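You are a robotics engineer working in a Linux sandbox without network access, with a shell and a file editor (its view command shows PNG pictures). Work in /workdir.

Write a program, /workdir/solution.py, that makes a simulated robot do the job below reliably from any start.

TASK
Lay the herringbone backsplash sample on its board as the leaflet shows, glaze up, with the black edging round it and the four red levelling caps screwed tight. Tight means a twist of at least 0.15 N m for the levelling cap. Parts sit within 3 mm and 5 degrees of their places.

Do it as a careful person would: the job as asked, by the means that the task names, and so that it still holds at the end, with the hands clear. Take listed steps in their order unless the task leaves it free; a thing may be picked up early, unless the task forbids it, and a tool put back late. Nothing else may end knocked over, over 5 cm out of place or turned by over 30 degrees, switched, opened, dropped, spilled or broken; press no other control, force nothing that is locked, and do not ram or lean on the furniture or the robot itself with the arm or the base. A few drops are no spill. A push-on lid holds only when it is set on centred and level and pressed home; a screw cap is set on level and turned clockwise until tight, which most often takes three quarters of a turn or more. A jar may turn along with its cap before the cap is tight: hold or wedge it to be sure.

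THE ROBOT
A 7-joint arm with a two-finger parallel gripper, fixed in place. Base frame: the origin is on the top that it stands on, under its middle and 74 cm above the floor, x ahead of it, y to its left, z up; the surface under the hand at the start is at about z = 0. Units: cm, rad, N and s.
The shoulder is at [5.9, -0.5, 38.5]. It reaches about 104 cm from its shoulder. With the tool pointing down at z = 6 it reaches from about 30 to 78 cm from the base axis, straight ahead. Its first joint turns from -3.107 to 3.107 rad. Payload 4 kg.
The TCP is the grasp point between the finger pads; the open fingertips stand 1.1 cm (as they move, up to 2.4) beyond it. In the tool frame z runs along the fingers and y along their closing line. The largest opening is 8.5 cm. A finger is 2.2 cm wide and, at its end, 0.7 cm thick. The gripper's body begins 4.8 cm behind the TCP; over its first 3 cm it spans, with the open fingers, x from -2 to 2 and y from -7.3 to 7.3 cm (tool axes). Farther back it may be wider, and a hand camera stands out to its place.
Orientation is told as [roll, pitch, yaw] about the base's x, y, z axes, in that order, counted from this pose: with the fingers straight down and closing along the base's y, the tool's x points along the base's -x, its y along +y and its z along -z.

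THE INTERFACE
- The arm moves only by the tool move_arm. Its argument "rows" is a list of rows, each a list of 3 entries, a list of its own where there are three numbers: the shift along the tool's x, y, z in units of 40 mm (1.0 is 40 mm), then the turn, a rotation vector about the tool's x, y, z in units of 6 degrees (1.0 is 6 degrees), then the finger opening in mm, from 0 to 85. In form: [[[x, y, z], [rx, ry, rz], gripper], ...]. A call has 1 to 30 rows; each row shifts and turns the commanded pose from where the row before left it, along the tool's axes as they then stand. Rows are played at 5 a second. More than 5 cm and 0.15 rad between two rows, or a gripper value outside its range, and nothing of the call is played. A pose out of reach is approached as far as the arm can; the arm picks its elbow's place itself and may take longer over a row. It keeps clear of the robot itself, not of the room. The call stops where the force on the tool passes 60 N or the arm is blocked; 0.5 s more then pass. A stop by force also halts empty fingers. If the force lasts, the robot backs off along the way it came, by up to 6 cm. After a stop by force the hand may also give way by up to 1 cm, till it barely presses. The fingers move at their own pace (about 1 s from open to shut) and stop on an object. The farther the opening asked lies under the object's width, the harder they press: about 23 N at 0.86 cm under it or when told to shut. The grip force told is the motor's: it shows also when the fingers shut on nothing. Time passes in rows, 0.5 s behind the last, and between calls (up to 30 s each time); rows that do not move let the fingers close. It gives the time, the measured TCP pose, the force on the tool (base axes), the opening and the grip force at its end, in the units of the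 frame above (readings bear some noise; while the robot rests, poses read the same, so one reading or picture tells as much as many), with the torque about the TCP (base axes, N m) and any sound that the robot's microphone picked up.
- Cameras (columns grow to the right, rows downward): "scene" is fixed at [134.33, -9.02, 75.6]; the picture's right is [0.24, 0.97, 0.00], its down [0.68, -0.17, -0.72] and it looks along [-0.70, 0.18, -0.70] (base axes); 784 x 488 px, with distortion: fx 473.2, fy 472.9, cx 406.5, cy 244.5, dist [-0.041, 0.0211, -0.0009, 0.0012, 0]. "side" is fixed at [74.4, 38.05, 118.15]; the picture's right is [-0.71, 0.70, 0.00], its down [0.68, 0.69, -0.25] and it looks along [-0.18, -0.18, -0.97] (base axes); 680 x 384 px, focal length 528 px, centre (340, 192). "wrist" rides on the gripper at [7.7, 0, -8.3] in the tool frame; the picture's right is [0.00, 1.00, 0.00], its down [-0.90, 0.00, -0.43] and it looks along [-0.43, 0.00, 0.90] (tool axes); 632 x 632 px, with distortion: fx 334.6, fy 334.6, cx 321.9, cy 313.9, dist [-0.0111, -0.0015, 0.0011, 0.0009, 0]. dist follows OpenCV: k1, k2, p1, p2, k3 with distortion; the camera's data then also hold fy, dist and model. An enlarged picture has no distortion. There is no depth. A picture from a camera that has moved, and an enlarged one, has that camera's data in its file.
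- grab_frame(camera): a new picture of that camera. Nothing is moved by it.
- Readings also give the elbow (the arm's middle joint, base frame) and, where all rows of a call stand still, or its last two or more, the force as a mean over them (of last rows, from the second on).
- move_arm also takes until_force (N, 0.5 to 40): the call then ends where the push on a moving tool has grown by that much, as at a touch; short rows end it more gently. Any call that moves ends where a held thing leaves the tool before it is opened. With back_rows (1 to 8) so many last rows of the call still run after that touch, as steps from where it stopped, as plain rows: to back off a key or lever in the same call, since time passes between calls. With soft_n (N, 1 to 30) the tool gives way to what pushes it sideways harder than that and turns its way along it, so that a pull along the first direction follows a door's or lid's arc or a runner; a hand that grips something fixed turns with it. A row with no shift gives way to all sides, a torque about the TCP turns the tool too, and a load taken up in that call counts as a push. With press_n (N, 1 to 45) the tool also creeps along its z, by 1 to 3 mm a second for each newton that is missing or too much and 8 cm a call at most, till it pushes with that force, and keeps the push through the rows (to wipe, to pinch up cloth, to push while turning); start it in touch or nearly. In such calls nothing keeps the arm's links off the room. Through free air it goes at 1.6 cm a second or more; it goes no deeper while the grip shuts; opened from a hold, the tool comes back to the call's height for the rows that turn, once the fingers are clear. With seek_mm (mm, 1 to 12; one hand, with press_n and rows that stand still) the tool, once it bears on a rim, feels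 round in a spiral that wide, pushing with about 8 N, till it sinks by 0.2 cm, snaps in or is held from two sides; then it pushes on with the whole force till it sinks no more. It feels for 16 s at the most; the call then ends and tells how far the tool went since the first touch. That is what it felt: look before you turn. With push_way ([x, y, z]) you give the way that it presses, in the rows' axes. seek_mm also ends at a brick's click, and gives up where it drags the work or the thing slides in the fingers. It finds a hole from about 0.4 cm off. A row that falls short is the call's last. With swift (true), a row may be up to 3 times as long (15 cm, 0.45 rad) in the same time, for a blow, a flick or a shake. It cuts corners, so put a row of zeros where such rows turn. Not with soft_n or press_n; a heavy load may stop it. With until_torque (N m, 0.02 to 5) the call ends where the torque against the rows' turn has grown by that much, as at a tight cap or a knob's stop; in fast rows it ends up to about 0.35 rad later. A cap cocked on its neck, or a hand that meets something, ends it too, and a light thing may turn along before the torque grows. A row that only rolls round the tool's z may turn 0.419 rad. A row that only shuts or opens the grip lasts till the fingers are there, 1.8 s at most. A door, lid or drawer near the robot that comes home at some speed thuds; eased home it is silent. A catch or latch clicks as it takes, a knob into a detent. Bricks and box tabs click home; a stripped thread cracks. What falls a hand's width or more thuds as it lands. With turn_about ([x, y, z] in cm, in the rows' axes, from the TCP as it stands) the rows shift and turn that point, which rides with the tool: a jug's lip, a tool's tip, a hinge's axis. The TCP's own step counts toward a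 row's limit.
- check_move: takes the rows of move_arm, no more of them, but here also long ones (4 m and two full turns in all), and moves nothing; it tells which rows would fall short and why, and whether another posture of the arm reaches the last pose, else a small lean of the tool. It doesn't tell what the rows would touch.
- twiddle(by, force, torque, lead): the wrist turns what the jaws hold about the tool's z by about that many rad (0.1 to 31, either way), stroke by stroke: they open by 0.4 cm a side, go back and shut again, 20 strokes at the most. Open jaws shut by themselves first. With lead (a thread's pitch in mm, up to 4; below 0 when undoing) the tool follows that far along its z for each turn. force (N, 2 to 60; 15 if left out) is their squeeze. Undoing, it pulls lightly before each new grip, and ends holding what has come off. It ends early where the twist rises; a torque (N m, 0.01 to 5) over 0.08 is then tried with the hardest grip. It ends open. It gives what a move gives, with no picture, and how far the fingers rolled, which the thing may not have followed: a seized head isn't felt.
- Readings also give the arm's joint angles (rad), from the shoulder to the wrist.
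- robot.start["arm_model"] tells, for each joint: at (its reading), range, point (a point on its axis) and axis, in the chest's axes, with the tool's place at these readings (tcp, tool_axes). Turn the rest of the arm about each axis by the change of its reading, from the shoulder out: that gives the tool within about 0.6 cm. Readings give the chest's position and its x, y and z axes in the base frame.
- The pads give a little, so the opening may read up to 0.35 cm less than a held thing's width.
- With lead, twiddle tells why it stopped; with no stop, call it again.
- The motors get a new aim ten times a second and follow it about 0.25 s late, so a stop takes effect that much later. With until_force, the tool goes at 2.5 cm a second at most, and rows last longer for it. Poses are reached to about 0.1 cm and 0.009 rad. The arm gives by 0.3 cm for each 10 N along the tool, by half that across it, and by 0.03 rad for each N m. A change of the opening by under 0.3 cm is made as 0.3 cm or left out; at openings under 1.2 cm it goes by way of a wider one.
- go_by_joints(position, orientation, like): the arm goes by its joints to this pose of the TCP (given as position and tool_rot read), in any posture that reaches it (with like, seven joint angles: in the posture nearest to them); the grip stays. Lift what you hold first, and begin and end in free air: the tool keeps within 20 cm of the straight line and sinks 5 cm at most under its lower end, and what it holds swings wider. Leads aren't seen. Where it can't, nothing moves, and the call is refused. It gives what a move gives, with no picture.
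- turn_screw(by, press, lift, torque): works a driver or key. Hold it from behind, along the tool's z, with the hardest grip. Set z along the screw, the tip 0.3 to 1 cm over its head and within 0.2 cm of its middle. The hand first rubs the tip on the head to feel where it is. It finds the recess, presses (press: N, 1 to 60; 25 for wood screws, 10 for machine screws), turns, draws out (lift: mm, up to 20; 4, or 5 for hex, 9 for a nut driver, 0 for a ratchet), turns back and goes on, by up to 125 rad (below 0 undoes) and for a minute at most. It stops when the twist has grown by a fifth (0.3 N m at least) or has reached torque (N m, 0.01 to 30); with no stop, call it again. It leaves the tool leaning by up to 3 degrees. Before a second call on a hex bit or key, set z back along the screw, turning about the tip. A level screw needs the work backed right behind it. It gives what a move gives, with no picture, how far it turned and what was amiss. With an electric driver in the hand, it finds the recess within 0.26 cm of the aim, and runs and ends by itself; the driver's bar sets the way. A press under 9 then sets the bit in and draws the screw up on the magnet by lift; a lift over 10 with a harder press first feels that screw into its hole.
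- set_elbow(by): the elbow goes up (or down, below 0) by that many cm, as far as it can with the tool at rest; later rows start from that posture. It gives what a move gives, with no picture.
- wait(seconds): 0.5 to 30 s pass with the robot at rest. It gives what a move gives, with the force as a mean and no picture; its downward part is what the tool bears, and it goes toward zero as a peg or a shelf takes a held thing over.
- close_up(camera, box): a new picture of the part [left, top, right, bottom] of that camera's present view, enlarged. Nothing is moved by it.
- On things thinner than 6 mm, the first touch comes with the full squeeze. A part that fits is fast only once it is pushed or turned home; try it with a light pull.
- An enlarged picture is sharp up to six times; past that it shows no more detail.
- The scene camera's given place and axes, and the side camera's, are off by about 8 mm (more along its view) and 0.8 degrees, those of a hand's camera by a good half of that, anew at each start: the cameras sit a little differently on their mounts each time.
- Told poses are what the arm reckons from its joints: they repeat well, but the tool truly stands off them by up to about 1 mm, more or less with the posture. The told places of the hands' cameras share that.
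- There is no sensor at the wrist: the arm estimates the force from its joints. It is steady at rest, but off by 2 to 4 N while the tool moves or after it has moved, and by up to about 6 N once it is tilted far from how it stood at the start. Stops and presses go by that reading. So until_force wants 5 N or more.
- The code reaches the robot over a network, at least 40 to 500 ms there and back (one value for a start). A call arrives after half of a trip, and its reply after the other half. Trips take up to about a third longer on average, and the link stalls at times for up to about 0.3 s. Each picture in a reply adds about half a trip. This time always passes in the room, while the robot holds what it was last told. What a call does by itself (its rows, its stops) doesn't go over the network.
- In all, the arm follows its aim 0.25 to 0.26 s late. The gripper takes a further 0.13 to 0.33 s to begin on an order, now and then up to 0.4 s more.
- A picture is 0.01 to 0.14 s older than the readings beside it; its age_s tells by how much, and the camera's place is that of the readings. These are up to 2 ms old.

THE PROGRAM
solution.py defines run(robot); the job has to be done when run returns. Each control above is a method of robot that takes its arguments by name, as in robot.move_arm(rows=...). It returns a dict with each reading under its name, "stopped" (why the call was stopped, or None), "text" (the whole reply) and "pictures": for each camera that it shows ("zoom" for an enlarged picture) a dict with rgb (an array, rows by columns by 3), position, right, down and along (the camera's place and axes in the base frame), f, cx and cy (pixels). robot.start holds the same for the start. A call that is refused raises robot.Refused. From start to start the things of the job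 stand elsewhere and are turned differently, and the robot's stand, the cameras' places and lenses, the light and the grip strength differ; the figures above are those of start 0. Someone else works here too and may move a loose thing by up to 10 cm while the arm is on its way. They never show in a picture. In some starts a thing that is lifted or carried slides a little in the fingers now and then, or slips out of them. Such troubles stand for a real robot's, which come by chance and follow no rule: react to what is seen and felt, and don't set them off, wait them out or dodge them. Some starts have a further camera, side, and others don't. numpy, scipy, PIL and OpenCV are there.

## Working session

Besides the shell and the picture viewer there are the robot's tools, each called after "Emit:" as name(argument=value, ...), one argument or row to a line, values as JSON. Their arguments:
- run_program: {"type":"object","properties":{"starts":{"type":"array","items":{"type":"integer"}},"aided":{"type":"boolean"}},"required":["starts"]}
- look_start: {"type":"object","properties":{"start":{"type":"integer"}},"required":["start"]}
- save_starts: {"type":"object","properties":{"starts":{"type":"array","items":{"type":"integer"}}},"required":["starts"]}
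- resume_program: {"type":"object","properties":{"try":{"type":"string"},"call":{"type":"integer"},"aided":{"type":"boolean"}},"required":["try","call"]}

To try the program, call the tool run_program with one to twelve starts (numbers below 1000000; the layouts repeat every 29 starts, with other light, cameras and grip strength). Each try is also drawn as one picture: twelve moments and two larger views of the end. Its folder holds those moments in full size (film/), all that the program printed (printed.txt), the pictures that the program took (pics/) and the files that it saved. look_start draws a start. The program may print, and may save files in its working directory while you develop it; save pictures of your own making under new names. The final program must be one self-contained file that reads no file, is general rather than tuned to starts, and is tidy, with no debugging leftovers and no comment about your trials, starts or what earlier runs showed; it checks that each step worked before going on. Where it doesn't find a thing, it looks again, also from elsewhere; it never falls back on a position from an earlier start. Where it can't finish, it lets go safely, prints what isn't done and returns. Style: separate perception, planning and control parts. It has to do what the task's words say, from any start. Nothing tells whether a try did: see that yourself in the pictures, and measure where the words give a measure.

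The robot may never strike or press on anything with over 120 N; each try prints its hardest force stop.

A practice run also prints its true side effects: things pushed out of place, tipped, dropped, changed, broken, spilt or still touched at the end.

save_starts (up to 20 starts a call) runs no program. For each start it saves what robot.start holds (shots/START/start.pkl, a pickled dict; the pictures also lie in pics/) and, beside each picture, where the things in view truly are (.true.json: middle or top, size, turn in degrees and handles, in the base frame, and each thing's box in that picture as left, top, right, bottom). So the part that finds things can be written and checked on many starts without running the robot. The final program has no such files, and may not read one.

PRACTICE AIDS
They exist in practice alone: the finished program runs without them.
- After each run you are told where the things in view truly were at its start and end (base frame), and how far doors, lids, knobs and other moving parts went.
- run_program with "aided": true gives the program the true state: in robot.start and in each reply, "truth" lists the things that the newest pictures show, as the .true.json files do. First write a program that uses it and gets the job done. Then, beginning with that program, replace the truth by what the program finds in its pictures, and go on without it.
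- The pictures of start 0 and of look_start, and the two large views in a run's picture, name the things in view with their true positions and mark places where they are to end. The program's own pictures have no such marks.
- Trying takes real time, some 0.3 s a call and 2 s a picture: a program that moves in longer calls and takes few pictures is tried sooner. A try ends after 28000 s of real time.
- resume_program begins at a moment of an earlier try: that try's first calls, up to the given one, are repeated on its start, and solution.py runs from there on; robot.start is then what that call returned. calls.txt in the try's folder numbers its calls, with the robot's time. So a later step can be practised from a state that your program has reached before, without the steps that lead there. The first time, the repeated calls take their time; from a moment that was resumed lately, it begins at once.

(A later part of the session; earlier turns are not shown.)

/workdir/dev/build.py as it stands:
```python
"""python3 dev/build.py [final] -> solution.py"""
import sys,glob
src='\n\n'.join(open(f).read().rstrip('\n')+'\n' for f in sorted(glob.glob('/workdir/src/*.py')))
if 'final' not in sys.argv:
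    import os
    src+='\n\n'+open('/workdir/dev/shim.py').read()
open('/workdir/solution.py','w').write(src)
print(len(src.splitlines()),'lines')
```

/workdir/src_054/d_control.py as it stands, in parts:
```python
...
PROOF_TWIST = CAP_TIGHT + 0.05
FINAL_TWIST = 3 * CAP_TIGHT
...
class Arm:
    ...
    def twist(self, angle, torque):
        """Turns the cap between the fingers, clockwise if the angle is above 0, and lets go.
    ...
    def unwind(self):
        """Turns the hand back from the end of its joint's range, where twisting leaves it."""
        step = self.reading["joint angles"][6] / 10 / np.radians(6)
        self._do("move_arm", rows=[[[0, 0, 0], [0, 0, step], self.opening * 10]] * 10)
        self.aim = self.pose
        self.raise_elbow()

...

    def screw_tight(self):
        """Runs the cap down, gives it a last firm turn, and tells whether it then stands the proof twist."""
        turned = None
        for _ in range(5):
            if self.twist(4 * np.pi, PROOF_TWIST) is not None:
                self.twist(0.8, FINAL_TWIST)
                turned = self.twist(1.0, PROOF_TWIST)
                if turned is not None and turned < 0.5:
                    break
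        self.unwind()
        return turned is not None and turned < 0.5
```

```bash
cd /workdir && grep -n "twidd" runs/055_start3022/log.txt | cut -c1-260; grep -A12 "^#398\|^#399\|^#400" runs/055_start3022/texts.txt | cut -c1-400 | head -60
```

```text
785:    #373 twidd t647 <50.29 16.18 6.14 h-2.79 p0.00 r-0.01> F[-0.1, -0.4, 0.3] M-0.10 w4.08 q3 0.67 q7 -2.35  
787:    #374 twidd t688 <50.16 15.99 6.03 h-2.07 p-0.01 r-0.00> F[0.8, 0.0, 0.5] M-0.14 w4.04 q3 0.50 q7 -1.76 the twist at the wrist rose to the torque asked for 
789:    #375 twidd t696 <50.02 16.05 6.08 h3.41 p0.00 r-0.01> F[0.0, -1.5, -0.8] M-0.15 w3.96 q3 0.67 q7 -2.43  
791:    #376 twidd t711 <49.88 16.25 6.12 h2.88 p0.01 r-0.01> F[-0.6, -0.2, 1.4] M-0.17 w4.04 q3 0.77 q7 -2.88 the twist at the wrist rose to the torque asked for 
840:    #398 twidd t794 <37.79 26.46 6.05 h3.49 p0.00 r-0.01> F[-0.2, -0.8, 1.0] M-0.04 w4.04 q3 0.65 q7 -2.52  
842:    #399 twidd t834 <37.75 26.49 5.98 h-1.95 p-0.02 r-0.01> F[0.8, -1.1, -1.7] M0.07 w4.00 q3 0.45 q7 -1.81 the twist at the wrist rose to the torque asked for 
844:    #400 twidd t842 <37.70 26.39 6.00 h3.52 p-0.00 r-0.01> F[1.0, -1.5, 0.3] M-0.17 w4.12 q3 0.60 q7 -2.49  
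846:    #401 twidd t856 <37.51 26.39 6.01 h3.31 p0.00 r-0.01> F[1.1, 0.2, 0.5] M-0.16 w4.08 q3 0.65 q7 -2.68  
848:    #402 twidd t891 <37.76 26.50 6.04 h-1.29 p-0.01 r-0.01> F[0.0, -2.4, 0.7] M-0.11 w4.00 q3 0.29 q7 -1.39 the twist at the wrist rose to the torque asked for 
850:    #403 twidd t899 <37.66 26.30 6.05 h-2.08 p-0.00 r-0.01> F[0.8, -0.3, 0.6] M-0.28 w4.00 q3 0.48 q7 -1.95  
852:    #404 twidd t913 <37.54 26.30 6.05 h-2.44 p-0.00 r-0.01> F[0.8, -0.7, 0.0] M-0.16 w4.04 q3 0.56 q7 -2.23 the twist at the wrist rose to the torque asked for 
902:    #425 twidd t997 <57.14 24.47 6.14 h3.50 p0.01 r-0.01> F[0.1, -0.9, 0.8] M-0.07 w4.04 q3 0.67 q7 -2.66  
904:    #426 twidd t1037 <57.15 24.48 6.02 h-1.79 p-0.01 r-0.01> F[-0.6, -0.3, 0.8] M-0.04 w4.00 q3 0.45 q7 -1.82 the twist at the wrist rose to the torque asked for 
906:    #427 twidd t1044 <56.95 24.32 6.08 h-2.58 p0.00 r-0.01> F[0.2, -1.3, 0.5] M-0.20 w4.00 q3 0.60 q7 -2.50  
908:    #428 twidd t1065 <56.96 24.29 6.10 h-2.24 p-0.00 r-0.00> F[-0.7, -0.7, 2.1] M-0.06 w4.12 q3 0.53 q7 -2.21 the twist at the wrist rose to the torque asked for 
910:    #429 twidd t1077 <56.98 24.33 6.11 h-2.27 p-0.00 r-0.01> F[1.6, -1.6, 1.7] M-0.13 w3.96 q3 0.53 q7 -2.24 the twist at the wrist rose to the torque asked for 
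912:    #430 twidd t1097 <57.16 24.57 6.11 h-1.92 p-0.01 r0.00> F[-1.2, -0.3, 1.6] M-0.20 w4.00 q3 0.45 q7 -1.95 it turns too hard, or the strokes slip, at about 0.31 N m 
914:    #431 twidd t1110 <57.18 24.59 6.10 h-2.23 p-0.01 r-0.00> F[0.9, -0.5, -0.3] M-0.01 w4.12 q3 0.52 q7 -2.21 the twist at the wrist rose to the torque asked for 
968:    #454 twidd t1200 <44.63 34.78 6.13 h-2.25 p0.00 r-0.02> F[1.4, -0.4, 1.1] M-0.03 w4.08 q3 0.58 q7 -2.38  
970:    #455 twidd t1240 <44.66 34.81 6.06 h-1.25 p-0.01 r-0.01> F[0.3, -2.1, 1.4] M-0.28 w4.00 q3 0.35 q7 -1.58 the twist at the wrist rose to the torque asked for 
972:    #456 twidd t1247 <44.51 34.53 6.07 h-2.05 p-0.00 r-0.01> F[-1.0, -1.9, 0.3] M-0.05 w4.12 q3 0.54 q7 -2.20  
974:    #457 twidd t1268 <44.62 34.97 6.10 h-2.20 p-0.00 r-0.01> F[-0.5, -2.0, 0.7] M-0.15 w4.08 q3 0.57 q7 -2.34  
976:    #458 twidd t1299 <44.84 34.88 6.18 h0.29 p-0.01 r0.00> F[0.1, -1.2, 0.9] M-0.13 w3.96 q3 -0.03 q7 -0.45 the twist at the wrist rose to the torque asked for 
978:    #459 twidd t1306 <44.76 34.82 6.16 h-0.51 p-0.01 r-0.00> F[0.2, -0.4, 0.7] M-0.06 w3.96 q3 0.17 q7 -1.03  
980:    #460 twidd t1318 <44.79 34.77 6.17 h-0.52 p-0.01 r-0.00> F[-0.2, -0.4, -0.1] M-0.04 w4.08 q3 0.17 q7 -1.04 the twist at the wrist rose to the torque asked for 
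#398 time: 793.7
position: [37.81, 26.37, 6.05]
tool_rot: [0.011, 0.002, 0.347]
contact_force: [-0.2, -0.8, 1.0]
mean force: [0.04, -0.76, 0.93]
moment: [0.29, -0.08, -0.04]
gripper_width: 4.04
gripper_force: 0.0
joint angles: [1.121, 0.929, 0.649, 1.998, -1.058, 0.602, -2.519]
elbow: [21.4, 30.3, 63.42]
chest position: [-0.01, -0.01, 38.45]
chest axes: [[1.0, 0.0, 0.0], [0.0, 1.0, 0.0], [0.0, 0.0, 1.0]]
fingers rolled: 12.566
--
#399 time: 834.2
position: [37.77, 26.4, 5.98]
tool_rot: [0.009, -0.016, 1.189]
contact_force: [0.8, -1.1, -1.7]
mean force: [0.76, -1.13, -1.44]
moment: [0.23, 0.12, 0.07]
gripper_width: 4.0
gripper_force: 0.1
joint angles: [0.993, 0.874, 0.454, 2.002, -0.888, 0.468, -1.815]
elbow: [24.19, 26.88, 65.29]
chest position: [-0.01, -0.01, 38.45]
chest axes: [[1.0, 0.0, 0.0], [0.0, 1.0, 0.0], [0.0, 0.0, 1.0]]
fingers rolled: 5.952
--
#400 time: 842.4
position: [37.72, 26.3, 6.0]
tool_rot: [0.014, -0.003, 0.382]
contact_force: [1.0, -1.5, 0.3]
mean force: [0.83, -1.61, 0.25]
moment: [0.36, 0.09, -0.17]
gripper_width: 4.12
gripper_force: 0.1
joint angles: [1.089, 0.913, 0.6, 2.007, -1.037, 0.56, -2.494]
elbow: [22.1, 29.4, 63.89]
chest position: [-0.01, -0.01, 38.45]
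chest axes: [[1.0, 0.0, 0.0], [0.0, 1.0, 0.0], [0.0, 0.0, 1.0]]
fingers rolled: 0.803
```

```bash
cd /workdir && python3 - <<'E'
p='src/d_control.py'; s=open(p).read()
i=s.index("    def screw_tight(self):")
s=s[:i]+'''    def screw_tight(self):
        """Runs the cap down, gives it a last firm turn, and tells whether it then stands the proof twist."""
        firm = tight = False
        for _ in range(9):
            turned = self.twist(4 * np.pi, PROOF_TWIST)
            if turned is None:
                continue
            tight = firm and turned < 1.5
            if tight:
                break
            self.twist(0.8, FINAL_TWIST)
            firm = True
        self.unwind()
        return tight
'''
open(p,'w').write(s)
E
python3 dev/build.py
```

```text
2465 lines
```

Emit:
run_program(
  starts=[3023,3024,3025,3026,3027,3028,3029,3030],
)

```text
start 3023: the program ran to its end; ended at 1263 s after 491 calls; force stops 0; side effects: none; picture: runs/056_start3023/film.png
truly, at the start (base frame, cm): tile sample board middle [53.8, 18.4, 2.1], turned 135.0 degrees; white half tile middle [46.9, 48.1, 0.5], turned 52.0 degrees; white tile middle [96.6, -9.6, 0.5], turned 58.0 degrees; white tile middle [80.4, 11.9, 0.5], turned -19.0 degrees; white tile middle [88.4, -0.8, 0.5], turned 157.0 degrees; white tile middle [80.8, -23.0, 0.5], turned 53.0 degrees; white half tile middle [39.3, 34.9, 0.5], turned 14.0 degrees; green tile middle [69.6, 0.7, 0.5], turned 124.0 degrees; green half tile middle [18.2, 29.1, 0.5], turned 170.0 degrees; green tile middle [73.0, -15.9, 0.5], turned -61.0 degrees; green tile middle [64.5, -6.5, 0.5], turned 128.0 degrees; green half tile middle [30.7, 25.2, 0.5], turned 150.0 degrees; green tile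 middle [68.3, -25.4, 0.5], turned 148.0 degrees; short black edging middle [20.2, 40.2, 0.8], turned 131.0 degrees; short black edging middle [11.5, 51.8, 0.8], turned -46.0 degrees; long black edging middle [21.2, 50.0, 0.8], turned 134.0 degrees
truly, at the end (base frame, cm): tile sample board middle [53.8, 18.4, 2.1], turned 135.0 degrees; white half tile middle [60.2, 24.8, 2.1], turned 45.0 degrees; white tile middle [54.5, 11.5, 2.1], turned 45.0 degrees; white tile middle [62.1, 11.5, 2.1], turned 45.0 degrees; white tile middle [54.5, 26.7, 2.1], turned -135.0 degrees; white tile middle [46.9, 26.8, 2.1], turned 45.0 degrees; white half tile middle [48.8, 13.4, 2.1], turned 44.0 degrees; green tile middle [50.6, 19.1, 2.1], turned 135.0 degrees; green half tile middle [56.4, 5.8, 2.1], turned 134.0 degrees; green tile middle [42.9, 19.1, 2.1], turned -45.0 degrees; green tile middle [58.3, 19.1, 2.1], turned 135.0 degrees; green half tile middle [52.5, 32.5, 2.1], turned 135.0 degrees; green tile middle [65.9, 19.2, 2.1], turned 135.0 degrees; short black edging middle [44.0, 29.2, 2.4], turned 135.0 degrees; short black edging middle [64.5, 8.7, 2.4], turned -45.0 degrees; long black edging middle [46.1, 10.8, 2.4], turned 45.0 degrees

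start 3024: the program ran to its end; ended at 1328 s after 498 calls; force stops 0; side effects: none; picture: runs/056_start3024/film.png
truly, at the start (base frame, cm): tile sample board middle [45.8, -11.6, 2.1], turned 45.0 degrees; white half tile middle [90.9, 18.8, 0.5], turned -135.0 degrees; white tile middle [40.2, -40.2, 0.5], turned 55.0 degrees; white tile middle [7.8, -46.7, 0.5], turned 166.0 degrees; white tile middle [32.5, -35.1, 0.5], turned 24.0 degrees; white tile middle [27.3, -46.7, 0.5], turned 147.0 degrees; white half tile middle [64.5, 0.8, 0.5], turned 48.0 degrees; green tile middle [28.3, -27.1, 0.5], turned 47.0 degrees; green half tile middle [56.5, 8.1, 0.5], turned 33.0 degrees; green tile middle [13.9, -35.4, 0.5], turned -117.0 degrees; green tile middle [20.9, -18.5, 0.5], turned 115.0 degrees; green half tile middle [71.2, -10.9, 0.5], turned -171.0 degrees; green tile middle [2.9, -26.2, 0.5], turned -5.0 degrees; short black edging middle [76.4, 10.0, 0.8], turned 46.0 degrees; short black edging middle [76.7, 14.3, 0.8], turned 45.0 degrees; long black edging middle [75.5, 21.9, 0.8], turned 42.0 degrees
truly, at the end (base frame, cm): tile sample board middle [45.8, -11.6, 2.1], turned 45.0 degrees; white half tile middle [40.8, -6.4, 2.1], turned 134.0 degrees; white tile middle [38.8, -12.2, 2.1], turned 134.0 degrees; white tile middle [54.1, -12.3, 2.1], turned 135.0 degrees; white tile middle [54.2, -4.7, 2.1], turned -45.0 degrees; white tile middle [38.8, -19.9, 2.1], turned 135.0 degrees; white half tile middle [52.1, -18.0, 2.1], turned 45.0 degrees; green tile middle [46.4, -16.0, 2.1], turned -135.0 degrees; green half tile middle [33.1, -14.0, 2.1], turned -44.0 degrees; green tile middle [46.4, -23.7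, 2.1], turned 44.0 degrees; green tile middle [46.4, -8.4, 2.1], turned -135.0 degrees; green half tile middle [59.9, -10.4, 2.1], turned 135.0 degrees; green tile middle [46.6, -0.8, 2.1], turned 45.0 degrees; short black edging middle [36.0, -22.2, 2.4], turned 44.0 degrees; short black edging middle [56.6, -2.0, 2.4], turned 45.0 degrees; long black edging middle [38.2, -3.8, 2.4], turned 135.0 degrees

start 3025: the program ran to its end; ended at 1227 s after 467 calls; force stops 0; side effects: none; picture: runs/056_start3025/film.png
truly, at the start (base frame, cm): tile sample board middle [52.9, 16.4, 2.1], turned 133.0 degrees; white half tile middle [43.8, 47.8, 0.5], turned -54.0 degrees; white tile middle [80.3, 14.4, 0.5], turned 128.0 degrees; white tile middle [90.1, 1.7, 0.5], turned 138.0 degrees; white tile middle [79.0, 1.6, 0.5], turned -48.0 degrees; white tile middle [89.7, -11.2, 0.5], turned -27.0 degrees; white half tile middle [52.6, 42.7, 0.5], turned 153.0 degrees; green tile middle [66.9, 27.0, 0.5], turned 133.0 degrees; green half tile middle [30.6, 35.7, 0.5], turned 46.0 degrees; green tile middle [65.7, -22.9, 0.5], turned -41.0 degrees; green tile middle [67.5, -4.0, 0.5], turned 142.0 degrees; green half tile middle [34.3, 28.1, 0.5], turned 140.0 degrees; green tile middle [76.4, -14.5, 0.5], turned 46.0 degrees; short black edging middle [28.2, 45.5, 0.8], turned 151.0 degrees; short black edging middle [19.7, 56.9, 0.8], turned -42.0 degrees; long black edging middle [23.5, 50.7, 0.8], turned 135.0 degrees
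truly, at the end (base frame, cm): tile sample board middle [52.9, 16.5, 2.1], turned 133.0 degrees; white half tile middle [59.5, 22.6, 2.1], turned -47.0 degrees; white tile middle [53.9, 24.7, 2.1], turned -137.0 degrees; white tile middle [53.2, 9.5, 2.1], turned -137.0 degrees; white tile middle [60.9, 9.3, 2.1], turned 43.0 degrees; white tile middle [46.2, 25.0, 2.1], turned 43.0 degrees; white half tile middle [47.7, 11.6, 2.1], turned 133.0 degrees; green tile middle [42.2, 17.5, 2.1], turned 133.0 degrees; green half tile middle [52.1, 30.5, 2.1], turned 44.0 degrees; green tile middle [65.0, 16.7, 2.1], turned -47.0 degrees; green tile middle [57.4, 17.0, 2.1], turned 133.0 degrees; green half tile middle [55.0, 3.7, 2.1], turned 134.0 degrees; green tile middle [49.8, 17.2, 2.1], turned -47.0 degrees; short black edging middle [63.2, 6.3, 2.4], turned 133.0 degrees; short black edging middle [43.6, 27.6, 2.4], turned -47.0 degrees; long black edging middle [45.0, 9.1, 2.4], turned 43.0 degrees

start 3026: the program ran to its end; ended at 485 s after 315 calls; force stops 0; side effects: none; picture: runs/056_start3026/film.png
truly, at the start (base frame, cm): tile sample board middle [56.7, 19.9, 2.1], turned 135.0 degrees; white half tile middle [51.0, 46.7, 0.5], turned 124.0 degrees; white tile middle [87.0, 12.0, 0.5], turned 133.0 degrees; white tile middle [97.5, 0.3, 0.5], turned -33.0 degrees; white tile middle [79.2, 8.3, 0.5], turned 132.0 degrees; white tile middle [87.3, -2.0, 0.5], turned 129.0 degrees; white half tile middle [35.2, 39.5, 0.5], turned 46.0 degrees; green tile middle [74.6, -1.2, 0.5], turned 125.0 degrees; green half tile middle [41.7, 35.3, 0.5], turned 139.0 degrees; green tile middle [86.6, -12.8, 0.5], turned 125.0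 degrees; green tile middle [67.4, -7.6, 0.5], turned -44.0 degrees; green half tile middle [28.4, 22.0, 0.5], turned -72.0 degrees; green tile middle [74.0, -21.2, 0.5], turned 16.0 degrees; short black edging middle [33.0, 47.6, 0.8], turned 135.0 degrees; short black edging middle [35.5, 55.3, 0.8], turned 137.0 degrees; long black edging middle [22.2, 53.4, 0.8], turned 146.0 degrees
truly, at the end (base frame, cm): tile sample board middle [56.7, 19.9, 2.1], turned 135.0 degrees; white half tile middle [51.0, 46.7, 0.5], turned 124.0 degrees; white tile middle [87.0, 12.0, 0.5], turned 133.0 degrees; white tile middle [97.5, 0.3, 0.5], turned -33.0 degrees; white tile middle [49.0, 27.4, 2.4], turned -135.0 degrees; white tile middle [87.3, -2.0, 0.5], turned 129.0 degrees; white half tile middle [35.2, 39.5, 0.5], turned 46.0 degrees; green tile middle [74.6, -1.2, 0.5], turned 125.0 degrees; green half tile middle [41.7, 35.3, 0.5], turned 139.0 degrees; green tile middle [86.6, -12.8, 0.5], turned 125.0 degrees; green tile middle [67.4, -7.6, 0.5], turned -44.0 degrees; green half tile middle [28.4, 22.0, 0.5], turned -72.0 degrees; green tile middle [74.0, -21.2, 0.5], turned 16.0 degrees; short black edging middle [33.0, 47.6, 0.8], turned 135.0 degrees; short black edging middle [35.5, 55.3, 0.8], turned 137.0 degrees; long black edging middle [22.2, 53.4, 0.8], turned 146.0 degrees
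Stopped: white tile at (-10.8, 0.0) on the board: the part does not sit in its place
Not done: white tile at (-10.8, 0.0) on the board
Not done: white tile at (5.4, -5.4) on the board
Not done: white half tile at (0.0, -8.1) on the board
Not done: white tile at (-5.4, 5.4) on the board
Not done: white tile at (10.8, 0.0) on the board
Not done: white half tile at (0.0, 8.1) on the board
Not done: green tile at (-8.1, -8.1) on the board
Not done: green tile at (-2.7, -2.7) on the board
Not done: green half tile at (10.8, -8.1) on the board
Not done: green tile at (2.7, 2.7) on the board
Not done: green tile at (8.1, 8.1) on the board
Not done: green half tile at (-10.8, 8.1) on the board
Not done: long edging at (0.0, 11.8) on the board
Not done: short edging at (-14.4, 0.2) on the board
Not done: short edging at (14.4, 0.2) on the board
Not done: levelling cap at (-8.1, 5.4) on the board
Not done: levelling cap at (8.1, 5.4) on the board
Not done: levelling cap at (-8.1, -5.4) on the board
Not done: levelling cap at (8.1, -5.4) on the board

start 3027: the program ran to its end; ended at 1272 s after 487 calls; force stops 0; side effects: none; picture: runs/056_start3027/film.png
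truly, at the start (base frame, cm): tile sample board middle [53.2, 16.4, 2.1], turned 136.0 degrees; white half tile middle [48.7, 44.6, 0.5], turned -179.0 degrees; white tile middle [82.8, 9.2, 0.5], turned -14.0 degrees; white tile middle [97.4, -5.5, 0.5], turned -75.0 degrees; white tile middle [75.9, 2.4, 0.5], turned 135.0 degrees; white tile middle [87.0, -8.3, 0.5], turned 136.0 degrees; white half tile middle [35.5, 30.3, 0.5], turned 126.0 degrees; green tile middle [66.2, -4.2, 0.5], turned 146.0 degrees; green half tile middle [56.5, 39.7, 0.5], turned -84.0 degrees; green tile middle [80.6, -15.4, 0.5], turned -44.0 degrees; green tile middle [63.2, -18.5, 0.5], turned 45.0 degrees; green half tile middle [25.6, 28.3, 0.5], turned 57.0 degrees; green tile middle [65.3, -31.8, 0.5], turned 118.0 degrees; short black edging middle [25.0, 56.1, 0.8], turned 141.0 degrees; short black edging middle [29.6, 47.4, 0.8], turned -42.0 degrees; long black edging middle [25.4, 48.7, 0.8], turned 135.0 degrees
truly, at the end (base frame, cm): tile sample board middle [53.2, 16.4, 2.1], turned 136.0 degrees; white half tile middle [48.2, 11.3, 2.1], turned -134.0 degrees; white tile middle [53.7, 24.8, 2.1], turned 46.0 degrees; white tile middle [46.1, 24.6, 2.1], turned 45.0 degrees; white tile middle [61.6, 9.6, 2.1], turned -134.0 degrees; white tile middle [54.0, 9.5, 2.1], turned -134.0 degrees; white half tile middle [59.5, 22.9, 2.1], turned 137.0 degrees; green tile middle [65.3, 17.3, 2.1], turned 136.0 degrees; green half tile middle [56.0, 3.8, 2.1], turned -45.0 degrees; green tile middle [42.4, 17.0, 2.1], turned -44.0 degrees; green tile middle [50.0, 17.1, 2.1], turned -44.0 degrees; green half tile middle [51.7, 30.5, 2.1], turned 46.0 degrees; green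 tile middle [57.7, 17.2, 2.1], turned 136.0 degrees; short black edging middle [64.1, 6.9, 2.4], turned 136.0 degrees; short black edging middle [43.4, 27.1, 2.4], turned -44.0 degrees; long black edging middle [45.7, 8.6, 2.4], turned 46.0 degrees

start 3028: the program ran to its end; ended at 1090 s after 634 calls; force stops 0; side effects: none; picture: runs/056_start3028/film.png
truly, at the start (base frame, cm): tile sample board middle [50.0, 6.0, 2.1], turned 91.0 degrees; white half tile middle [67.4, 20.5, 0.5], turned -14.0 degrees; white tile middle [65.6, -23.5, 0.5], turned -47.0 degrees; white tile middle [60.0, -46.3, 0.5], turned 53.0 degrees; white tile middle [55.8, -20.8, 0.5], turned 88.0 degrees; white tile middle [56.0, -34.0, 0.5], turned 90.0 degrees; white half tile middle [56.2, 32.7, 0.5], turned -10.0 degrees; green tile middle [48.8, -20.8, 0.5], turned 92.0 degrees; green half tile middle [45.1, 26.6, 0.5], turned 87.0 degrees; green tile middle [44.1, -38.3, 0.5], turned 88.0 degrees; green tile middle [39.7, -17.3, 0.5], turned 103.0 degrees; green half tile middle [36.2, 31.5, 0.5], turned 167.0 degrees; green tile middle [33.5, -36.0, 0.5], turned 28.0 degrees; short black edging middle [47.0, 41.2, 0.8], turned -92.0 degrees; short black edging middle [56.0, 46.2, 0.8], turned 90.0 degrees; long black edging middle [36.3, 50.7, 0.8], turned 86.0 degrees
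truly, at the end (base frame, cm): tile sample board middle [50.0, 6.1, 2.1], turned 91.0 degrees; white half tile middle [59.0, 6.1, 2.1], turned 0.0 degrees; white tile middle [51.1, -4.7, 2.1], turned 0.0 degrees; white tile middle [50.8, 16.9, 2.1], turned 1.0 degrees; white tile middle [56.2, 11.5, 2.1], turned -179.0 degrees; white tile middle [45.6, 0.6, 2.1], turned -180.0 degrees; white half tile middle [42.8, 6.0, 2.1], turned 1.0 degrees; green tile middle [53.7, 3.4, 2.1], turned -90.0 degrees; green half tile middle [59.0, 16.9, 2.4], turned -1.0 degrees; green tile middle [59.1, -2.0, 2.1], turned 90.0 degrees; green tile middle [39.7, -17.3, 0.5], turned 103.0 degrees; green half tile middle [45.1, 9.1, 3.0], turned 83.0 degrees; green tile middle [33.5, -36.0, 0.5], turned 28.0 degrees; short black edging middle [47.0, 41.2, 0.8], turned -92.0 degrees; short black edging middle [56.0, 46.2, 0.8], turned 90.0 degrees; long black edging middle [36.3, 50.7, 0.8], turned 86.0 degrees
Stopped: green half tile at (10.8, -8.1) on the board: the part does not sit in its place
Not done: green half tile at (10.8, -8.1) on the board
Not done: green tile at (2.7, 2.7) on the board
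Not done: green tile at (8.1, 8.1) on the board
Not done: green half tile at (-10.8, 8.1) on the board
Not done: long edging at (0.0, 11.8) on the board
Not done: short edging at (-14.4, 0.2) on the board
Not done: short edging at (14.4, 0.2) on the board
Not done: levelling cap at (-8.1, 5.4) on the board
Not done: levelling cap at (8.1, 5.4) on the board
Not done: levelling cap at (-8.1, -5.4) on the board
Not done: levelling cap at (8.1, -5.4) on the board

start 3029: the program ran to its end; ended at 1304 s after 456 calls; force stops 0; side effects: none; picture: runs/056_start3029/film.png
truly, at the start (base frame, cm): tile sample board middle [50.0, 3.6, 2.1], turned 86.0 degrees; white half tile middle [68.6, 2.8, 0.5], turned -121.0 degrees; white tile middle [64.2, -24.0, 0.5], turned 97.0 degrees; white tile middle [65.2, -39.9, 0.5], turned -76.0 degrees; white tile middle [56.8, -20.7, 0.5], turned 92.0 degrees; white tile middle [54.2, -36.8, 0.5], turned 107.0 degrees; white half tile middle [57.0, 27.2, 0.5], turned 16.0 degrees; green tile middle [46.9, -21.7, 0.5], turned 84.0 degrees; green half tile middle [44.5, 29.9, 0.5], turned 118.0 degrees; green tile middle [45.2, -34.7, 0.5], turned 88.0 degrees; green tile middle [36.4, -21.6, 0.5], turned -166.0 degrees; green half tile middle [35.5, 59.6, 0.5], turned 163.0 degrees; green tile middle [35.3, -43.9, 0.5], turned 69.0 degrees; short black edging middle [52.0, 40.3, 0.8], turned 90.0 degrees; short black edging middle [67.1, 33.6, 0.8], turned 170.0 degrees; long black edging middle [52.0, 49.3, 0.8], turned 90.0 degrees
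truly, at the end (base frame, cm): tile sample board middle [50.0, 3.6, 2.1], turned 86.0 degrees; white half tile middle [42.9, 4.1, 2.1], turned -94.0 degrees; white tile middle [56.7, 8.5, 2.1], turned 176.0 degrees; white tile middle [51.7, 14.3, 2.1], turned -4.0 degrees; white tile middle [45.2, -1.5, 2.1], turned 176.0 degrees; white tile middle [50.2, -7.3, 2.1], turned 176.0 degrees; white half tile middle [59.0, 2.9, 2.1], turned -3.0 degrees; green tile middle [43.5, 12.2, 2.1], turned -93.0 degrees; green half tile middle [59.8, 13.7, 2.1], turned 175.0 degrees; green tile middle [53.5, 0.6, 2.1], turned -94.0 degrees; green tile middle [58.5, -5.1, 2.1], turned 86.0 degrees; green half tile middle [42.2, -6.6, 2.1], turned 176.0 degrees; green tile middle [48.5, 6.4, 2.1], turned -95.0 degrees; short black edging middle [49.7, -10.9, 2.4], turned 86.0 degrees; short black edging middle [51.8, 18.0, 2.4], turned 86.0 degrees; long black edging middle [39.3, 4.4, 2.4], turned 176.0 degrees

start 3030: the program ran to its end; ended at 1350 s after 518 calls; force stops 0; side effects: none; picture: runs/056_start3030/film.png
truly, at the start (base frame, cm): tile sample board middle [52.3, 17.8, 2.1], turned 132.0 degrees; white half tile middle [62.6, 33.4, 0.5], turned -140.0 degrees; white tile middle [85.3, 8.1, 0.5], turned -47.0 degrees; white tile middle [97.2, -5.2, 0.5], turned -144.0 degrees; white tile middle [77.5, 4.3, 0.5], turned 148.0 degrees; white tile middle [75.6, -28.0, 0.5], turned 122.0 degrees; white half tile middle [41.7, 38.9, 0.5], turned -176.0 degrees; green tile middle [62.2, -18.4, 0.5], turned 154.0 degrees; green half tile middle [34.7, 31.5, 0.5], turned 125.0 degrees; green tile middle [89.7, -21.0, 0.5], turned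 52.0 degrees; green tile middle [66.5, -0.6, 0.5], turned 46.0 degrees; green half tile middle [30.4, 25.9, 0.5], turned 141.0 degrees; green tile middle [74.0, -11.0, 0.5], turned 93.0 degrees; short black edging middle [29.0, 43.0, 0.8], turned 130.0 degrees; short black edging middle [21.6, 49.1, 0.8], turned 125.0 degrees; long black edging middle [18.7, 60.8, 0.8], turned 133.0 degrees
truly, at the end (base frame, cm): tile sample board middle [52.4, 17.8, 2.1], turned 132.0 degrees; white half tile middle [59.0, 23.9, 2.1], turned -138.0 degrees; white tile middle [52.7, 10.8, 2.1], turned 42.0 degrees; white tile middle [45.8, 26.5, 2.1], turned -137.0 degrees; white tile middle [53.4, 26.1, 2.1], turned -138.0 degrees; white tile middle [60.3, 10.5, 2.1], turned -137.0 degrees; white half tile middle [47.1, 13.0, 2.1], turned -138.0 degrees; green tile middle [64.5, 17.9, 2.1], turned 133.0 degrees; green half tile middle [51.8, 31.9, 2.1], turned 132.0 degrees; green tile middle [41.6, 19.0, 2.1], turned -47.0 degrees; green tile middle [56.9, 18.3, 2.1], turned -48.0 degrees; green half tile middle [54.3, 5.0, 2.1], turned 132.0 degrees; green tile middle [49.3, 18.6, 2.1], turned 132.0 degrees; short black edging middle [62.6, 7.7, 2.4], turned 132.0 degrees; short black edging middle [43.2, 29.0, 2.4], turned 132.0 degrees; long black edging middle [44.4, 10.6, 2.4], turned 42.0 degrees
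```

```bash
cd /workdir; python3 dev/brief.py 056_start3026 056_start3028 | cut -c1-1200; grep -n "" runs/056_start3026/log.txt | sed -n '/> lay/,$p' | cut -c1-190 | head -130
```

```text
== 056_start3026 t485 SWEEP cal [[0.194, -0.21, 0.447, -0.002, -0.004, -0.002], (57.43 20.64 0.00|-44.8), 187] [1.0s] 
#26 t50 white tile at (-10.8, 0.0): L BOARD? 0.427 !#51[the part does not sit in its place] TRACE#51 stray (48.72 27.23 1.91|44.9 lean0.070) [2.9s] NUDGE#57 0.457 0.437 !#75[the part does not sit in its place] TRACE#75 stray (48.81 27.26 1.91|45.5 lean0.080) [3.0s] NUDGE#80 0.427 0.427 !#98[the part does not sit in its place] TRACE#98 stray (48.77 27.28 1.89|44.9 lean0.083) [3.1s] NUDGE#103 0.437 0.437 !#121[the part does not sit in its place] TRACE#121 stray (48.84 27.32 1.90|44.8 lean0.066) [2.4s] NUDGE#127 0.457 0.427 !#145[the part does not sit in its place] TRACE#145 stray (48.90 27.31 1.90|45.1 lean0.073) [2.7s] NUDGE#150 0.427 0.427 !#168[the part does not sit in its place] TRACE#168 stray (48.92 27.34 1.91|45.5 lean0.078) [2.8s] NUDGE#173 0.457 0.417 !#191[the part does not sit in its place] TRACE#191 stray (48.90 27.31 1.92|45.5 lean0.079) [2.6s] NUDGE#197 0.437 0.417 !#215[the 
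== 056_start3028 t1090 SWEEP cal [[-0.209, -0.769, -0.87, -0.003, -0.002, 0.008], (50.95 6.19 -0.00|90.7), 82] [1.1s] cal [[0.025, -0.73, -0.867, -0.002, -0.015, 0.031], (50.94 6.17 -0.00|89.2), 81] 
#25 t50 white tile at (-10.8, 0.0): L BOARD? 0.007 
#46 t98 white tile at (5.4, -5.4): L !#54[the fingers met something beside the part] L BOARD? 0.354 !#76[the part does not sit in its place] TRACE#76 stray (56.31 11.52 1.76|177.5 lean0.064) [3.2s] NUDGE#81 0.394 0.354 !#99[the part does not sit in its place] TRACE#99 stray (56.43 11.55 1.89|177.6 lean0.055) [3.1s] NUDGE#104 0.394 0.344 !#122[the part does not sit in its place] TRACE#122 stray (56.42 11.54 2.01|-2.2 lean0.086) [2.9s] NUDGE#127 0.374 0.354 !#145[the part does not sit in its place] TRACE#145 stray (56.35 11.54 1.87|-2.2 lean0.066) [3.1s] NUDGE#150 0.394 0.004 
#186 t321 white tile at (-5.4, 5.4): {new white tile(53.86 -40.11 0.00)} L 0.010 
#206 t357 white tile at (10.8, 0.0): L BOARD? 0.370 !#228[the part does not sit in its place] TRACE#228 stray (51.15 16.98 1.99|-0.8 lean0.062) [3.4s] NUDGE#233 0.390 0.360 !#251[the part does not sit in its place] TRACE#251 stray (51.10 16.98 1.96|-0.8 lean0.059) [3.5s] NUDGE#256 0.410 -0.00 
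#270 t463 white half tile at (0.0, 8.1): L 0.510 !#288[the part does not sit in its place] TRACE#288 stray (42.90 6.43 2.03|-2.9 lean0.077) [3.2s] NUDGE#293 0.450 0.010 
#311 t528 green tile at (-8.1, -8.1): L BOARD? 0.370 !#332[the part does not sit in its place] TRACE#332 stray (59.08 -2.34 2.06|87.3 lean0.089) [3.6s] NUDGE#338 0.400 0.370 !#356[the part does not sit in its place] TRACE#356 stray (59.05 -2.30 1.82|87.6 lean0.024) [4.0s] NUDGE#361 0.390 0.390 !#379[the part does not sit in its place] TRACE#379 stray (59.05 -2.17 1.95|87.9 lean0.043) [4.3s] NUDGE#384 0.370 -0.01 
#419 t712 green half tile at (10.8, -8.1): L BOARD? SLIP#431 !#431[a move was stopped: stopped in row 7: the held thing left the tool; th] PUTBACK !#432[a move was stopped: stopped in row 7: the held thing left the tool; th] TRACE#432 stray None [2.9s] stray (59.01 0.69 1.70|89.0 lean0.052) [3.7s] L BOARD? 0.440 !#461[the part does not sit in its place] TRACE#461 stray (59.12 0.78 1.81|89.8 lean0.084) [3.0s] TRACE#466 stray (59.20 16.93 1.94|-4.2 lean0.048) [2.9s] NUDGE#471 0.530 0.450 !#490[the part does not sit in its place] TRACE#490 stray (59.09 0.83 1.72|89.4 lean0.069) [3.2s] TRACE#495 stray (59.19 16.94 1.94|-4.0 lean0.041) [3.1s] NUDGE#499 0.530 0.470 !#517[the part does not sit in its place] TRACE#517 stray (59.08 0.81 1.72|88.9 lean0.053) [2.6s] TRACE#522 stray (59.20 16.99 1.94|-3.8 lean0.091) [2.6s] NUDGE#526 0.510 0.450 !#544[the part does not sit in its place] TRACE#544 str
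58:> lay  white tile at (-10.8, 0.0) on the board
59: = next_move  -> LAY white tile(79.27 8.25 0.00|132.1) hold<0.10 -0.00 2.37 h-3.14 p0.10 r0.00> o6.3 -> (49.74 28.27 1.60|-134.8) c5.2 
60: > measure  white tile(79.27 8.25 0.00|132.1) <79.21 8.33 2.37 h-0.84 p0.10 r0.00>
61:  #28 move_ t69 <77.53 10.33 11.50 h-0.83 p0.10 r0.00> F[1.4, -0.1, 0.7] M-0.10 w8.52 q3 0.32 q7 -0.92  
62:  #29 pic wrist w8.52
63:  > update  view29
64: = measure -> True 
65: = next_move  -> LAY white tile(79.27 8.31 -0.00|132.1) hold<0.10 -0.00 2.37 h-3.14 p0.10 r0.00> o6.3 -> (49.74 28.27 1.60|-134.8) c5.2 
66: > carry  LAY white tile(79.27 8.31 -0.00|132.1) hold<0.10 -0.00 2.37 h-3.14 p0.10 r0.00> o6.3 -> (49.74 28.27 1.60|-134.8) c5.2
67:  > pick  LAY white tile(79.27 8.31 -0.00|132.1) hold<0.10 -0.00 2.37 h-3.14 p0.10 r0.00> o6.3 -> (49.74 28.27 1.60|-134.8) c5.2
68:   #30 move_ t70 <79.18 8.44 7.52 h-0.84 p0.10 r0.00> F[-0.3, 0.2, -0.1] M-0.20 w8.52 q3 0.32 q7 -0.93  
69:   #31 move_ t72 <79.13 8.42 7.44 h-0.84 p0.10 r-0.00> F[0.0, -0.1, -0.5] M-0.19 w6.32 q3 0.32 q7 -0.93  
70:   #32 move_ t75 <79.11 8.41 2.30 h-0.84 p0.10 r-0.00> F[-0.7, -0.2, -0.4] M0.02 w6.32 q3 0.32 q7 -0.94  
71:   #33 move_ t76 <79.08 8.41 2.43 h-0.84 p0.10 r-0.00> F[-0.8, -0.9, 0.4] M-0.06 w4.88 q3 0.32 q7 -0.94  
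72:  > hover  LAY white tile(79.27 8.31 -0.00|132.1) hold<0.10 -0.00 2.37 h-3.14 p0.10 r0.00> o6.3 -> (49.74 28.27 1.60|-134.8) c5.2
73:   #34 move_ t78 <79.06 8.48 7.42 h-0.84 p0.10 r-0.00> F[1.0, -0.2, -1.3] M-0.22 w4.88 q3 0.32 q7 -0.93  
74:   #35 move_ t81 <49.39 28.57 7.43 h0.79 p0.10 r-0.01> F[0.1, -0.8, -0.9] M-0.06 w4.88 q3 -0.10 q7 0.09  
75:   #36 pic wrist w4.88
76:   = fit_held view36 white tile (49.46 28.64 5.06|-135.0 lean0.005) -> (49.46 28.64 5.06|-135.0 lean0.005) 
77:    = fit_board view36 (57.43 20.64 0.00|-44.8) 0.500 -> Fit(57.14 20.42 0.00|-44.8) s1.00/0.23 
78:   = board_is_at  -> False 
79:   > follow_board 
80:    #37 move_ t83 <59.44 21.74 20.19 h0.35 p-0.00 r0.00> F[-1.0, -0.7, -0.8] M-0.23 w4.88 q3 0.00 q7 -0.03  
81:    #38 pic wrist w4.88
82:    = fit_board view38 (57.43 20.64 0.00|-44.8) 0.500 -> Fit(56.94 20.17 0.00|-44.7) s0.67/0.75 
83:    = find_board  -> (56.08 19.29 0.00|-44.9) 
84:    #39 move_ t85 <63.06 22.19 37.29 h0.34 p-0.00 r0.00> F[-0.9, 0.0, -1.5] M-0.07 w4.88 q3 0.01 q7 -0.02  
85:    #40 pic wrist w4.88
86:    = fit_board view40 (56.08 19.29 0.00|-44.9) 0.500 -> Fit(56.12 19.32 0.00|-44.8) s1.00/0.68 
87:    = find_board  -> (56.12 19.32 0.00|-44.8) 
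88:    #41 move_ t86 <58.02 20.44 20.25 h0.33 p0.00 r0.00> F[-0.4, -0.1, -0.1] M-0.08 w4.88 q3 -0.00 q7 -0.04  
89:    #42 pic wrist w4.88
90:    = fit_board view42 (56.12 19.32 0.00|-44.8) 0.500 -> Fit(56.06 19.30 0.00|-44.8) s1.00/0.72 
91:    = fit_board view42 (56.06 19.30 0.00|-44.8) 0.200 -> Fit(56.06 19.30 0.00|-44.8) s1.00/0.72 
92:   = follow_board -> view42 
93:   #43 move_ t88 <48.29 27.27 7.43 h0.79 p0.10 r-0.00> F[1.4, -0.9, -1.8] M-0.03 w4.88 q3 -0.09 q7 0.12  
94:   #44 pic wrist w4.88
95:   = fit_held view44 white tile (48.37 27.31 5.07|-134.9 lean0.002) -> (48.37 27.31 5.07|-134.9 lean0.002) 
96:  > set_down  LAY white tile(79.27 8.31 -0.00|132.1) hold<0.10 -0.00 2.37 h-3.14 p0.10 r0.00> o6.3 -> (48.59 27.17 1.60|-134.9) c5.2
97:   #45 move_ t89 <48.41 27.30 7.15 h0.79 p0.10 r-0.00> F[-0.4, -0.6, -0.9] M-0.01 w4.88 q3 -0.09 q7 0.12  
98:   #46 move_ t92 <48.63 27.10 4.87 h0.79 p0.10 r-0.00> F[-0.1, 0.7, -0.6] M-0.02 w4.88 q3 -0.09 q7 0.12  
99:   #47 move_ t93 <48.63 27.10 4.87 h0.79 p0.10 r-0.00> F[0.0, 0.6, 0.3] M-0.03 w5.72 q3 -0.09 q7 0.12  
100:  > check  white tile(48.59 27.17 1.60|-134.9) white tile at (-10.8, 0.0) on the board
101:   > touch  white tile(48.59 27.17 1.60|-134.9) white tile at (-10.8, 0.0) on the board 0.000
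102:    #48 move_ t94 <48.63 27.12 7.60 h0.79 p0.10 r-0.00> F[0.1, 0.4, 0.3] M-0.15 w5.72 q3 -0.10 q7 0.12  
103:    #49 move_ t95 <48.69 27.24 7.50 h0.79 p-0.00 r0.00> F[0.5, -0.2, 0.3] M0.07 w5.72 q3 -0.09 q7 0.12  
104:    #50 move_ t96 <48.69 27.23 7.49 h0.79 p-0.00 r0.00> F[0.2, -0.3, 0.1] M0.05 w2.40 q3 -0.09 q7 0.12  
105:    #51 move_ t99 <48.68 27.24 5.41 h0.79 p-0.00 r0.00> F[0.3, -0.6, 0.7] M0.20 w2.40 q3 -0.09 q7 0.11 stopped in row 10: the force on the tool changed by as much as was asked; the comma
106:   = touch -> 0.427 
107:  ! check the part does not sit in its place
108: ! carry the part does not sit in its place
109: > trace  white tile(48.59 27.17 1.60|-134.9)* <48.68 27.24 5.41 h0.79 p-0.00 r0.00>
110:  #52 move_ t100 <48.67 27.21 7.47 h0.79 p-0.00 r0.00> F[-0.7, -0.7, 0.7] M-0.08 w2.40 q3 -0.09 q7 0.12  
111:  #53 move_ t101 <48.19 26.79 17.09 h0.79 p-0.00 r0.00> F[0.9, -0.3, -0.1] M-0.17 w2.40 q3 -0.12 q7 0.13  
112:  #54 move_ t103 <48.22 26.82 17.08 h0.79 p-0.00 r0.00> F[1.1, -0.3, 0.2] M-0.18 w8.52 q3 -0.12 q7 0.13  
113:  #55 pic wrist w8.52
114:  #56 move_ t105 <48.79 26.69 17.03 h1.98 p-0.00 r-0.00> F[-0.2, 1.0, 0.3] M-0.22 w8.52 q3 -0.44 q7 1.09  
115:  #57 set_e t106 <48.79 26.73 17.06 h1.98 p-0.00 r-0.01> F[0.1, 0.4, -0.3] M-0.19 w8.52 q3 -0.34 q7 1.16  
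116:  #58 pic wrist w8.52
117:  = find_stray  -> (48.72 27.23 1.91|44.9 lean0.070) [2.9s]
118: = trace -> True [2.9s]
119: = next_move  -> NUDGE white tile(48.72 27.23 1.91|44.9 lean0.070)* holdNone o0.0 -> (48.62 27.14 1.60|45.1) c0.0 
120: > nudge  white tile(48.72 27.23 1.91|44.9 lean0.070)* white tile at (-10.8, 0.0) on the board [(-0.01 -0.25 0.00|0.2), (-0.00 0.28 0.00|-0.0), (-0.28 -0.28 0.00|-0.0), (0.28 -0.28 0.00|
121:  > touch  white tile(48.72 27.23 1.91|44.9 lean0.070)* white tile at (-10.8, 0.0) on the board 0.000
122:   #59 move_ t111 <48.80 27.32 7.57 h2.36 p-0.00 r0.00> F[0.0, -0.3, -0.2] M0.02 w8.52 q3 -0.36 q7 1.39  
123:   #60 move_ t112 <48.72 27.21 7.54 h2.36 p-0.00 r0.01> F[-0.4, 0.0, 1.2] M-0.05 w2.44 q3 -0.36 q7 1.39  
124:   #61 move_ t115 <48.79 27.26 5.44 h2.36 p-0.00 r0.01> F[-0.1, -0.9, 1.3] M0.10 w2.44 q3 -0.34 q7 1.38 stopped in row 10: the force on the tool changed by as much as was asked; the comm
125:  = touch -> 0.457 
126:  #62 move_ t116 <48.79 27.24 5.44 h2.36 p-0.00 r0.00> F[0.4, -0.1, 3.7] M0.13 w2.44 q3 -0.34 q7 1.38  
127:  #63 move_ t116 <48.80 27.27 5.43 h2.36 p-0.00 r0.01> F[0.9, -4.0, 5.9] M0.15 w2.48 q3 -0.34 q7 1.38  
128:  #64 move_ t117 <48.64 27.15 5.42 h2.36 p-0.00 r0.00> F[2.4, -1.0, 5.5] M0.07 w2.44 q3 -0.34 q7 1.37  
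129:  #65 move_ t118 <48.63 27.12 5.41 h2.36 p0.00 r0.00> F[-1.9, 2.0, 7.9] M0.00 w2.48 q3 -0.35 q7 1.38  
130:  #66 move_ t119 <48.80 27.24 5.42 h2.36 p0.00 r0.01> F[-2.0, 0.3, 7.5] M-0.10 w2.48 q3 -0.35 q7 1.38  
131:  #67 move_ t120 <48.76 27.20 5.42 h2.36 p-0.00 r0.00> F[0.6, 0.2, 6.2] M-0.07 w2.44 q3 -0.34 q7 1.38  
132:  > follow_board 
133:   #68 move_ t120 <48.64 27.12 7.16 h2.36 p-0.00 r0.00> F[-0.6, -0.2, -0.7] M-0.09 w2.44 q3 -0.36 q7 1.39  
134:   #69 wait t122 <48.65 27.13 7.14 h2.36 p-0.00 r0.00> F[-0.7, -0.2, -0.8] M-0.07 w2.44 q3 -0.36 q7 1.39  
135:   #70 move_ t126 <58.18 20.64 20.31 h0.34 p0.00 r0.00> F[-0.4, -1.3, -0.6] M-0.15 w2.44 q3 0.08 q7 0.02  
136:   #71 move_ t128 <58.17 20.68 20.30 h0.35 p0.00 r0.00> F[-0.2, -1.2, -0.5] M-0.08 w8.52 q3 0.08 q7 0.02  
137:   #72 pic wrist w8.52
138:   = fit_board view72 (56.27 19.51 0.00|-44.9) 0.500 -> Fit(56.07 19.25 0.00|-44.8) s1.00/0.88 
139:   = fit_board view72 (56.07 19.25 0.00|-44.8) 0.200 -> Fit(56.07 19.25 0.00|-44.8) s1.00/0.88 
140:  = follow_board -> view72 
141: > check  white tile(48.62 27.09 1.60|45.1) white tile at (-10.8, 0.0) on the board
142:  > touch  white tile(48.62 27.09 1.60|45.1) white tile at (-10.8, 0.0) on the board 0.000
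143:   #73 move_ t129 <48.65 27.02 7.39 h0.79 p-0.00 r-0.01> F[-0.3, -1.4, 0.0] M-0.07 w8.52 q3 -0.02 q7 0.18  
144:   #74 move_ t131 <48.60 27.04 7.39 h0.79 p-0.00 r-0.01> F[-0.5, -1.6, -0.1] M-0.08 w2.40 q3 -0.02 q7 0.18  
145:   #75 move_ t133 <48.68 27.06 5.42 h0.79 p-0.00 r-0.01> F[-0.7, 0.3, 1.7] M0.05 w2.40 q3 -0.02 q7 0.18 stopped in row 9: the force on the tool changed by as much as was asked; the comma
146:  = touch -> 0.437 
147: ! check the part does not sit in its place
148: > trace  white tile(48.62 27.09 1.60|45.1)* <48.68 27.06 5.42 h0.79 p-0.00 r-0.01>
149:  #76 move_ t134 <48.68 27.09 7.47 h0.79 p-0.00 r-0.00> F[-0.4, -0.2, 1.0] M-0.17 w2.40 q3 -0.03 q7 0.18  
150:  #77 move_ t135 <48.31 26.70 17.16 h0.79 p0.00 r0.00> F[-0.5, -0.4, 0.6] M-0.18 w2.40 q3 -0.05 q7 0.20  
151:  #78 move_ t137 <48.29 26.70 17.06 h0.79 p0.00 r0.00> F[0.2, -0.2, 0.4] M-0.20 w8.52 q3 -0.05 q7 0.20  
152:  #79 pic wrist w8.52
153:  #80 move_ t140 <48.79 26.57 16.99 h1.99 p-0.00 r0.00> F[0.7, -0.4, -1.5] M-0.04 w8.52 q3 -0.38 q7 1.15  
154:  #81 pic wrist w8.52
155:  = find_stray  -> (48.81 27.26 1.91|45.5 lean0.080) [3.0s]
156: = trace -> True [3.1s]
157: = next_move  -> NUDGE white tile(48.81 27.26 1.91|45.5 lean0.080)* holdNone o0.0 -> (48.62 27.09 1.60|45.1) c0.0 
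158: > nudge  white tile(48.81 27.26 1.91|45.5 lean0.080)* white tile at (-10.8, 0.0) on the board [(-0.36 0.14 0.00|-0.4), (-0.00 0.28 0.00|-0.0), (-0.28 -0.28 0.00|-0.0), (0.28 -0.28 0.00|
159:  > touch  white tile(48.81 27.26 1.91|45.5 lean0.080)* white tile at (-10.8, 0.0) on the board 0.000
160:   #82 move_ t144 <48.85 27.39 7.61 h2.37 p-0.00 r0.00> F[-0.1, -1.2, 0.8] M-0.04 w8.52 q3 -0.39 q7 1.37  
161:   #83 move_ t146 <48.82 27.35 7.57 h2.37 p-0.00 r0.00> F[0.1, -1.4, 0.8] M-0.05 w2.40 q3 -0.39 q7 1.37  
162:   #84 move_ t148 <48.85 27.30 5.41 h2.37 p-0.00 r0.00> F[-0.8, -0.3, -0.1] M-0.13 w2.40 q3 -0.38 q7 1.36 stopped in row 10: the force on the tool changed by as much as was asked; the co
163:  = touch -> 0.427 
164:  #85 move_ t149 <48.87 27.29 5.42 h2.36 p-0.00 r0.00> F[0.2, 0.1, 3.8] M-0.12 w2.40 q3 -0.37 q7 1.35  
165:  #86 move_ t150 <48.88 27.31 5.41 h2.36 p-0.00 r0.00> F[1.1, -3.4, 5.9] M-0.07 w2.44 q3 -0.37 q7 1.35  
166:  #87 move_ t151 <48.71 27.20 5.41 h2.36 p-0.00 r0.00> F[1.9, -1.6, 5.7] M-0.06 w2.44 q3 -0.37 q7 1.34  
167:  #88 move_ t152 <48.72 27.20 5.41 h2.36 p0.00 r0.00> F[-2.1, 1.9, 8.0] M-0.11 w2.44 q3 -0.37 q7 1.35  
168:  #89 move_ t152 <48.86 27.32 5.42 h2.36 p0.00 r0.01> F[-2.2, 1.2, 7.8] M-0.25 w2.44 q3 -0.38 q7 1.35  
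169:  #90 move_ t153 <48.84 27.31 5.43 h2.36 p-0.00 r0.00> F[0.3, 0.0, 6.9] M-0.17 w2.40 q3 -0.37 q7 1.35  
170:  > follow_board 
171:   #91 move_ t154 <48.72 27.12 7.07 h2.36 p-0.00 r0.00> F[-0.6, 0.5, -0.8] M-0.19 w2.40 q3 -0.39 q7 1.36  
172:   #92 wait t156 <48.72 27.12 7.03 h2.36 p-0.00 r0.00> F[-0.2, 0.7, -0.7] M-0.20 w2.40 q3 -0.39 q7 1.36  
173:   #93 move_ t159 <58.08 20.57 20.32 h0.34 p0.00 r0.00> F[0.2, -1.0, 0.1] M-0.27 w2.40 q3 0.05 q7 -0.01  
174:   #94 move_ t161 <58.04 20.56 20.23 h0.34 p0.00 r-0.00> F[-0.4, 0.1, 0.6] M-0.14 w8.52 q3 0.05 q7 -0.01  
175:   #95 pic wrist w8.52
176:   = fit_board view95 (56.27 19.47 0.00|-44.9) 0.500 -> Fit(56.05 19.26 0.00|-44.8) s1.00/0.90 
177:   = fit_board view95 (56.05 19.26 0.00|-44.8) 0.200 -> Fit(56.05 19.26 0.00|-44.8) s1.00/0.90 
178:  = follow_board -> view95 
179: > check  white tile(48.60 27.10 1.60|45.1) white tile at (-10.8, 0.0) on the board
180:  > touch  white tile(48.60 27.10 1.60|45.1) white tile at (-10.8, 0.0) on the board 0.000
181:   #96 move_ t163 <48.54 27.11 7.54 h0.79 p-0.00 r0.00> F[1.1, -0.8, 1.5] M-0.14 w8.52 q3 -0.06 q7 0.17  
182:   #97 move_ t164 <48.57 27.11 7.56 h0.79 p-0.00 r0.00> F[-0.4, -0.5, 0.1] M-0.08 w2.40 q3 -0.06 q7 0.17  
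183:   #98 move_ t167 <48.61 27.16 5.41 h0.79 p-0.00 r0.00> F[0.6, -0.8, -0.2] M0.12 w2.40 q3 -0.06 q7 0.17 stopped in row 10: the force on the tool changed by as much as was asked; the comm
184:  = touch -> 0.427 
185: ! check the part does not sit in its place
186: > trace  white tile(48.60 27.10 1.60|45.1)* <48.61 27.16 5.41 h0.79 p-0.00 r0.00>
187:  #99 move_ t168 <48.57 27.10 7.55 h0.79 p-0.00 r0.00> F[0.3, 0.5, 0.9] M-0.21 w2.40 q3 -0.06 q7 0.17  
```

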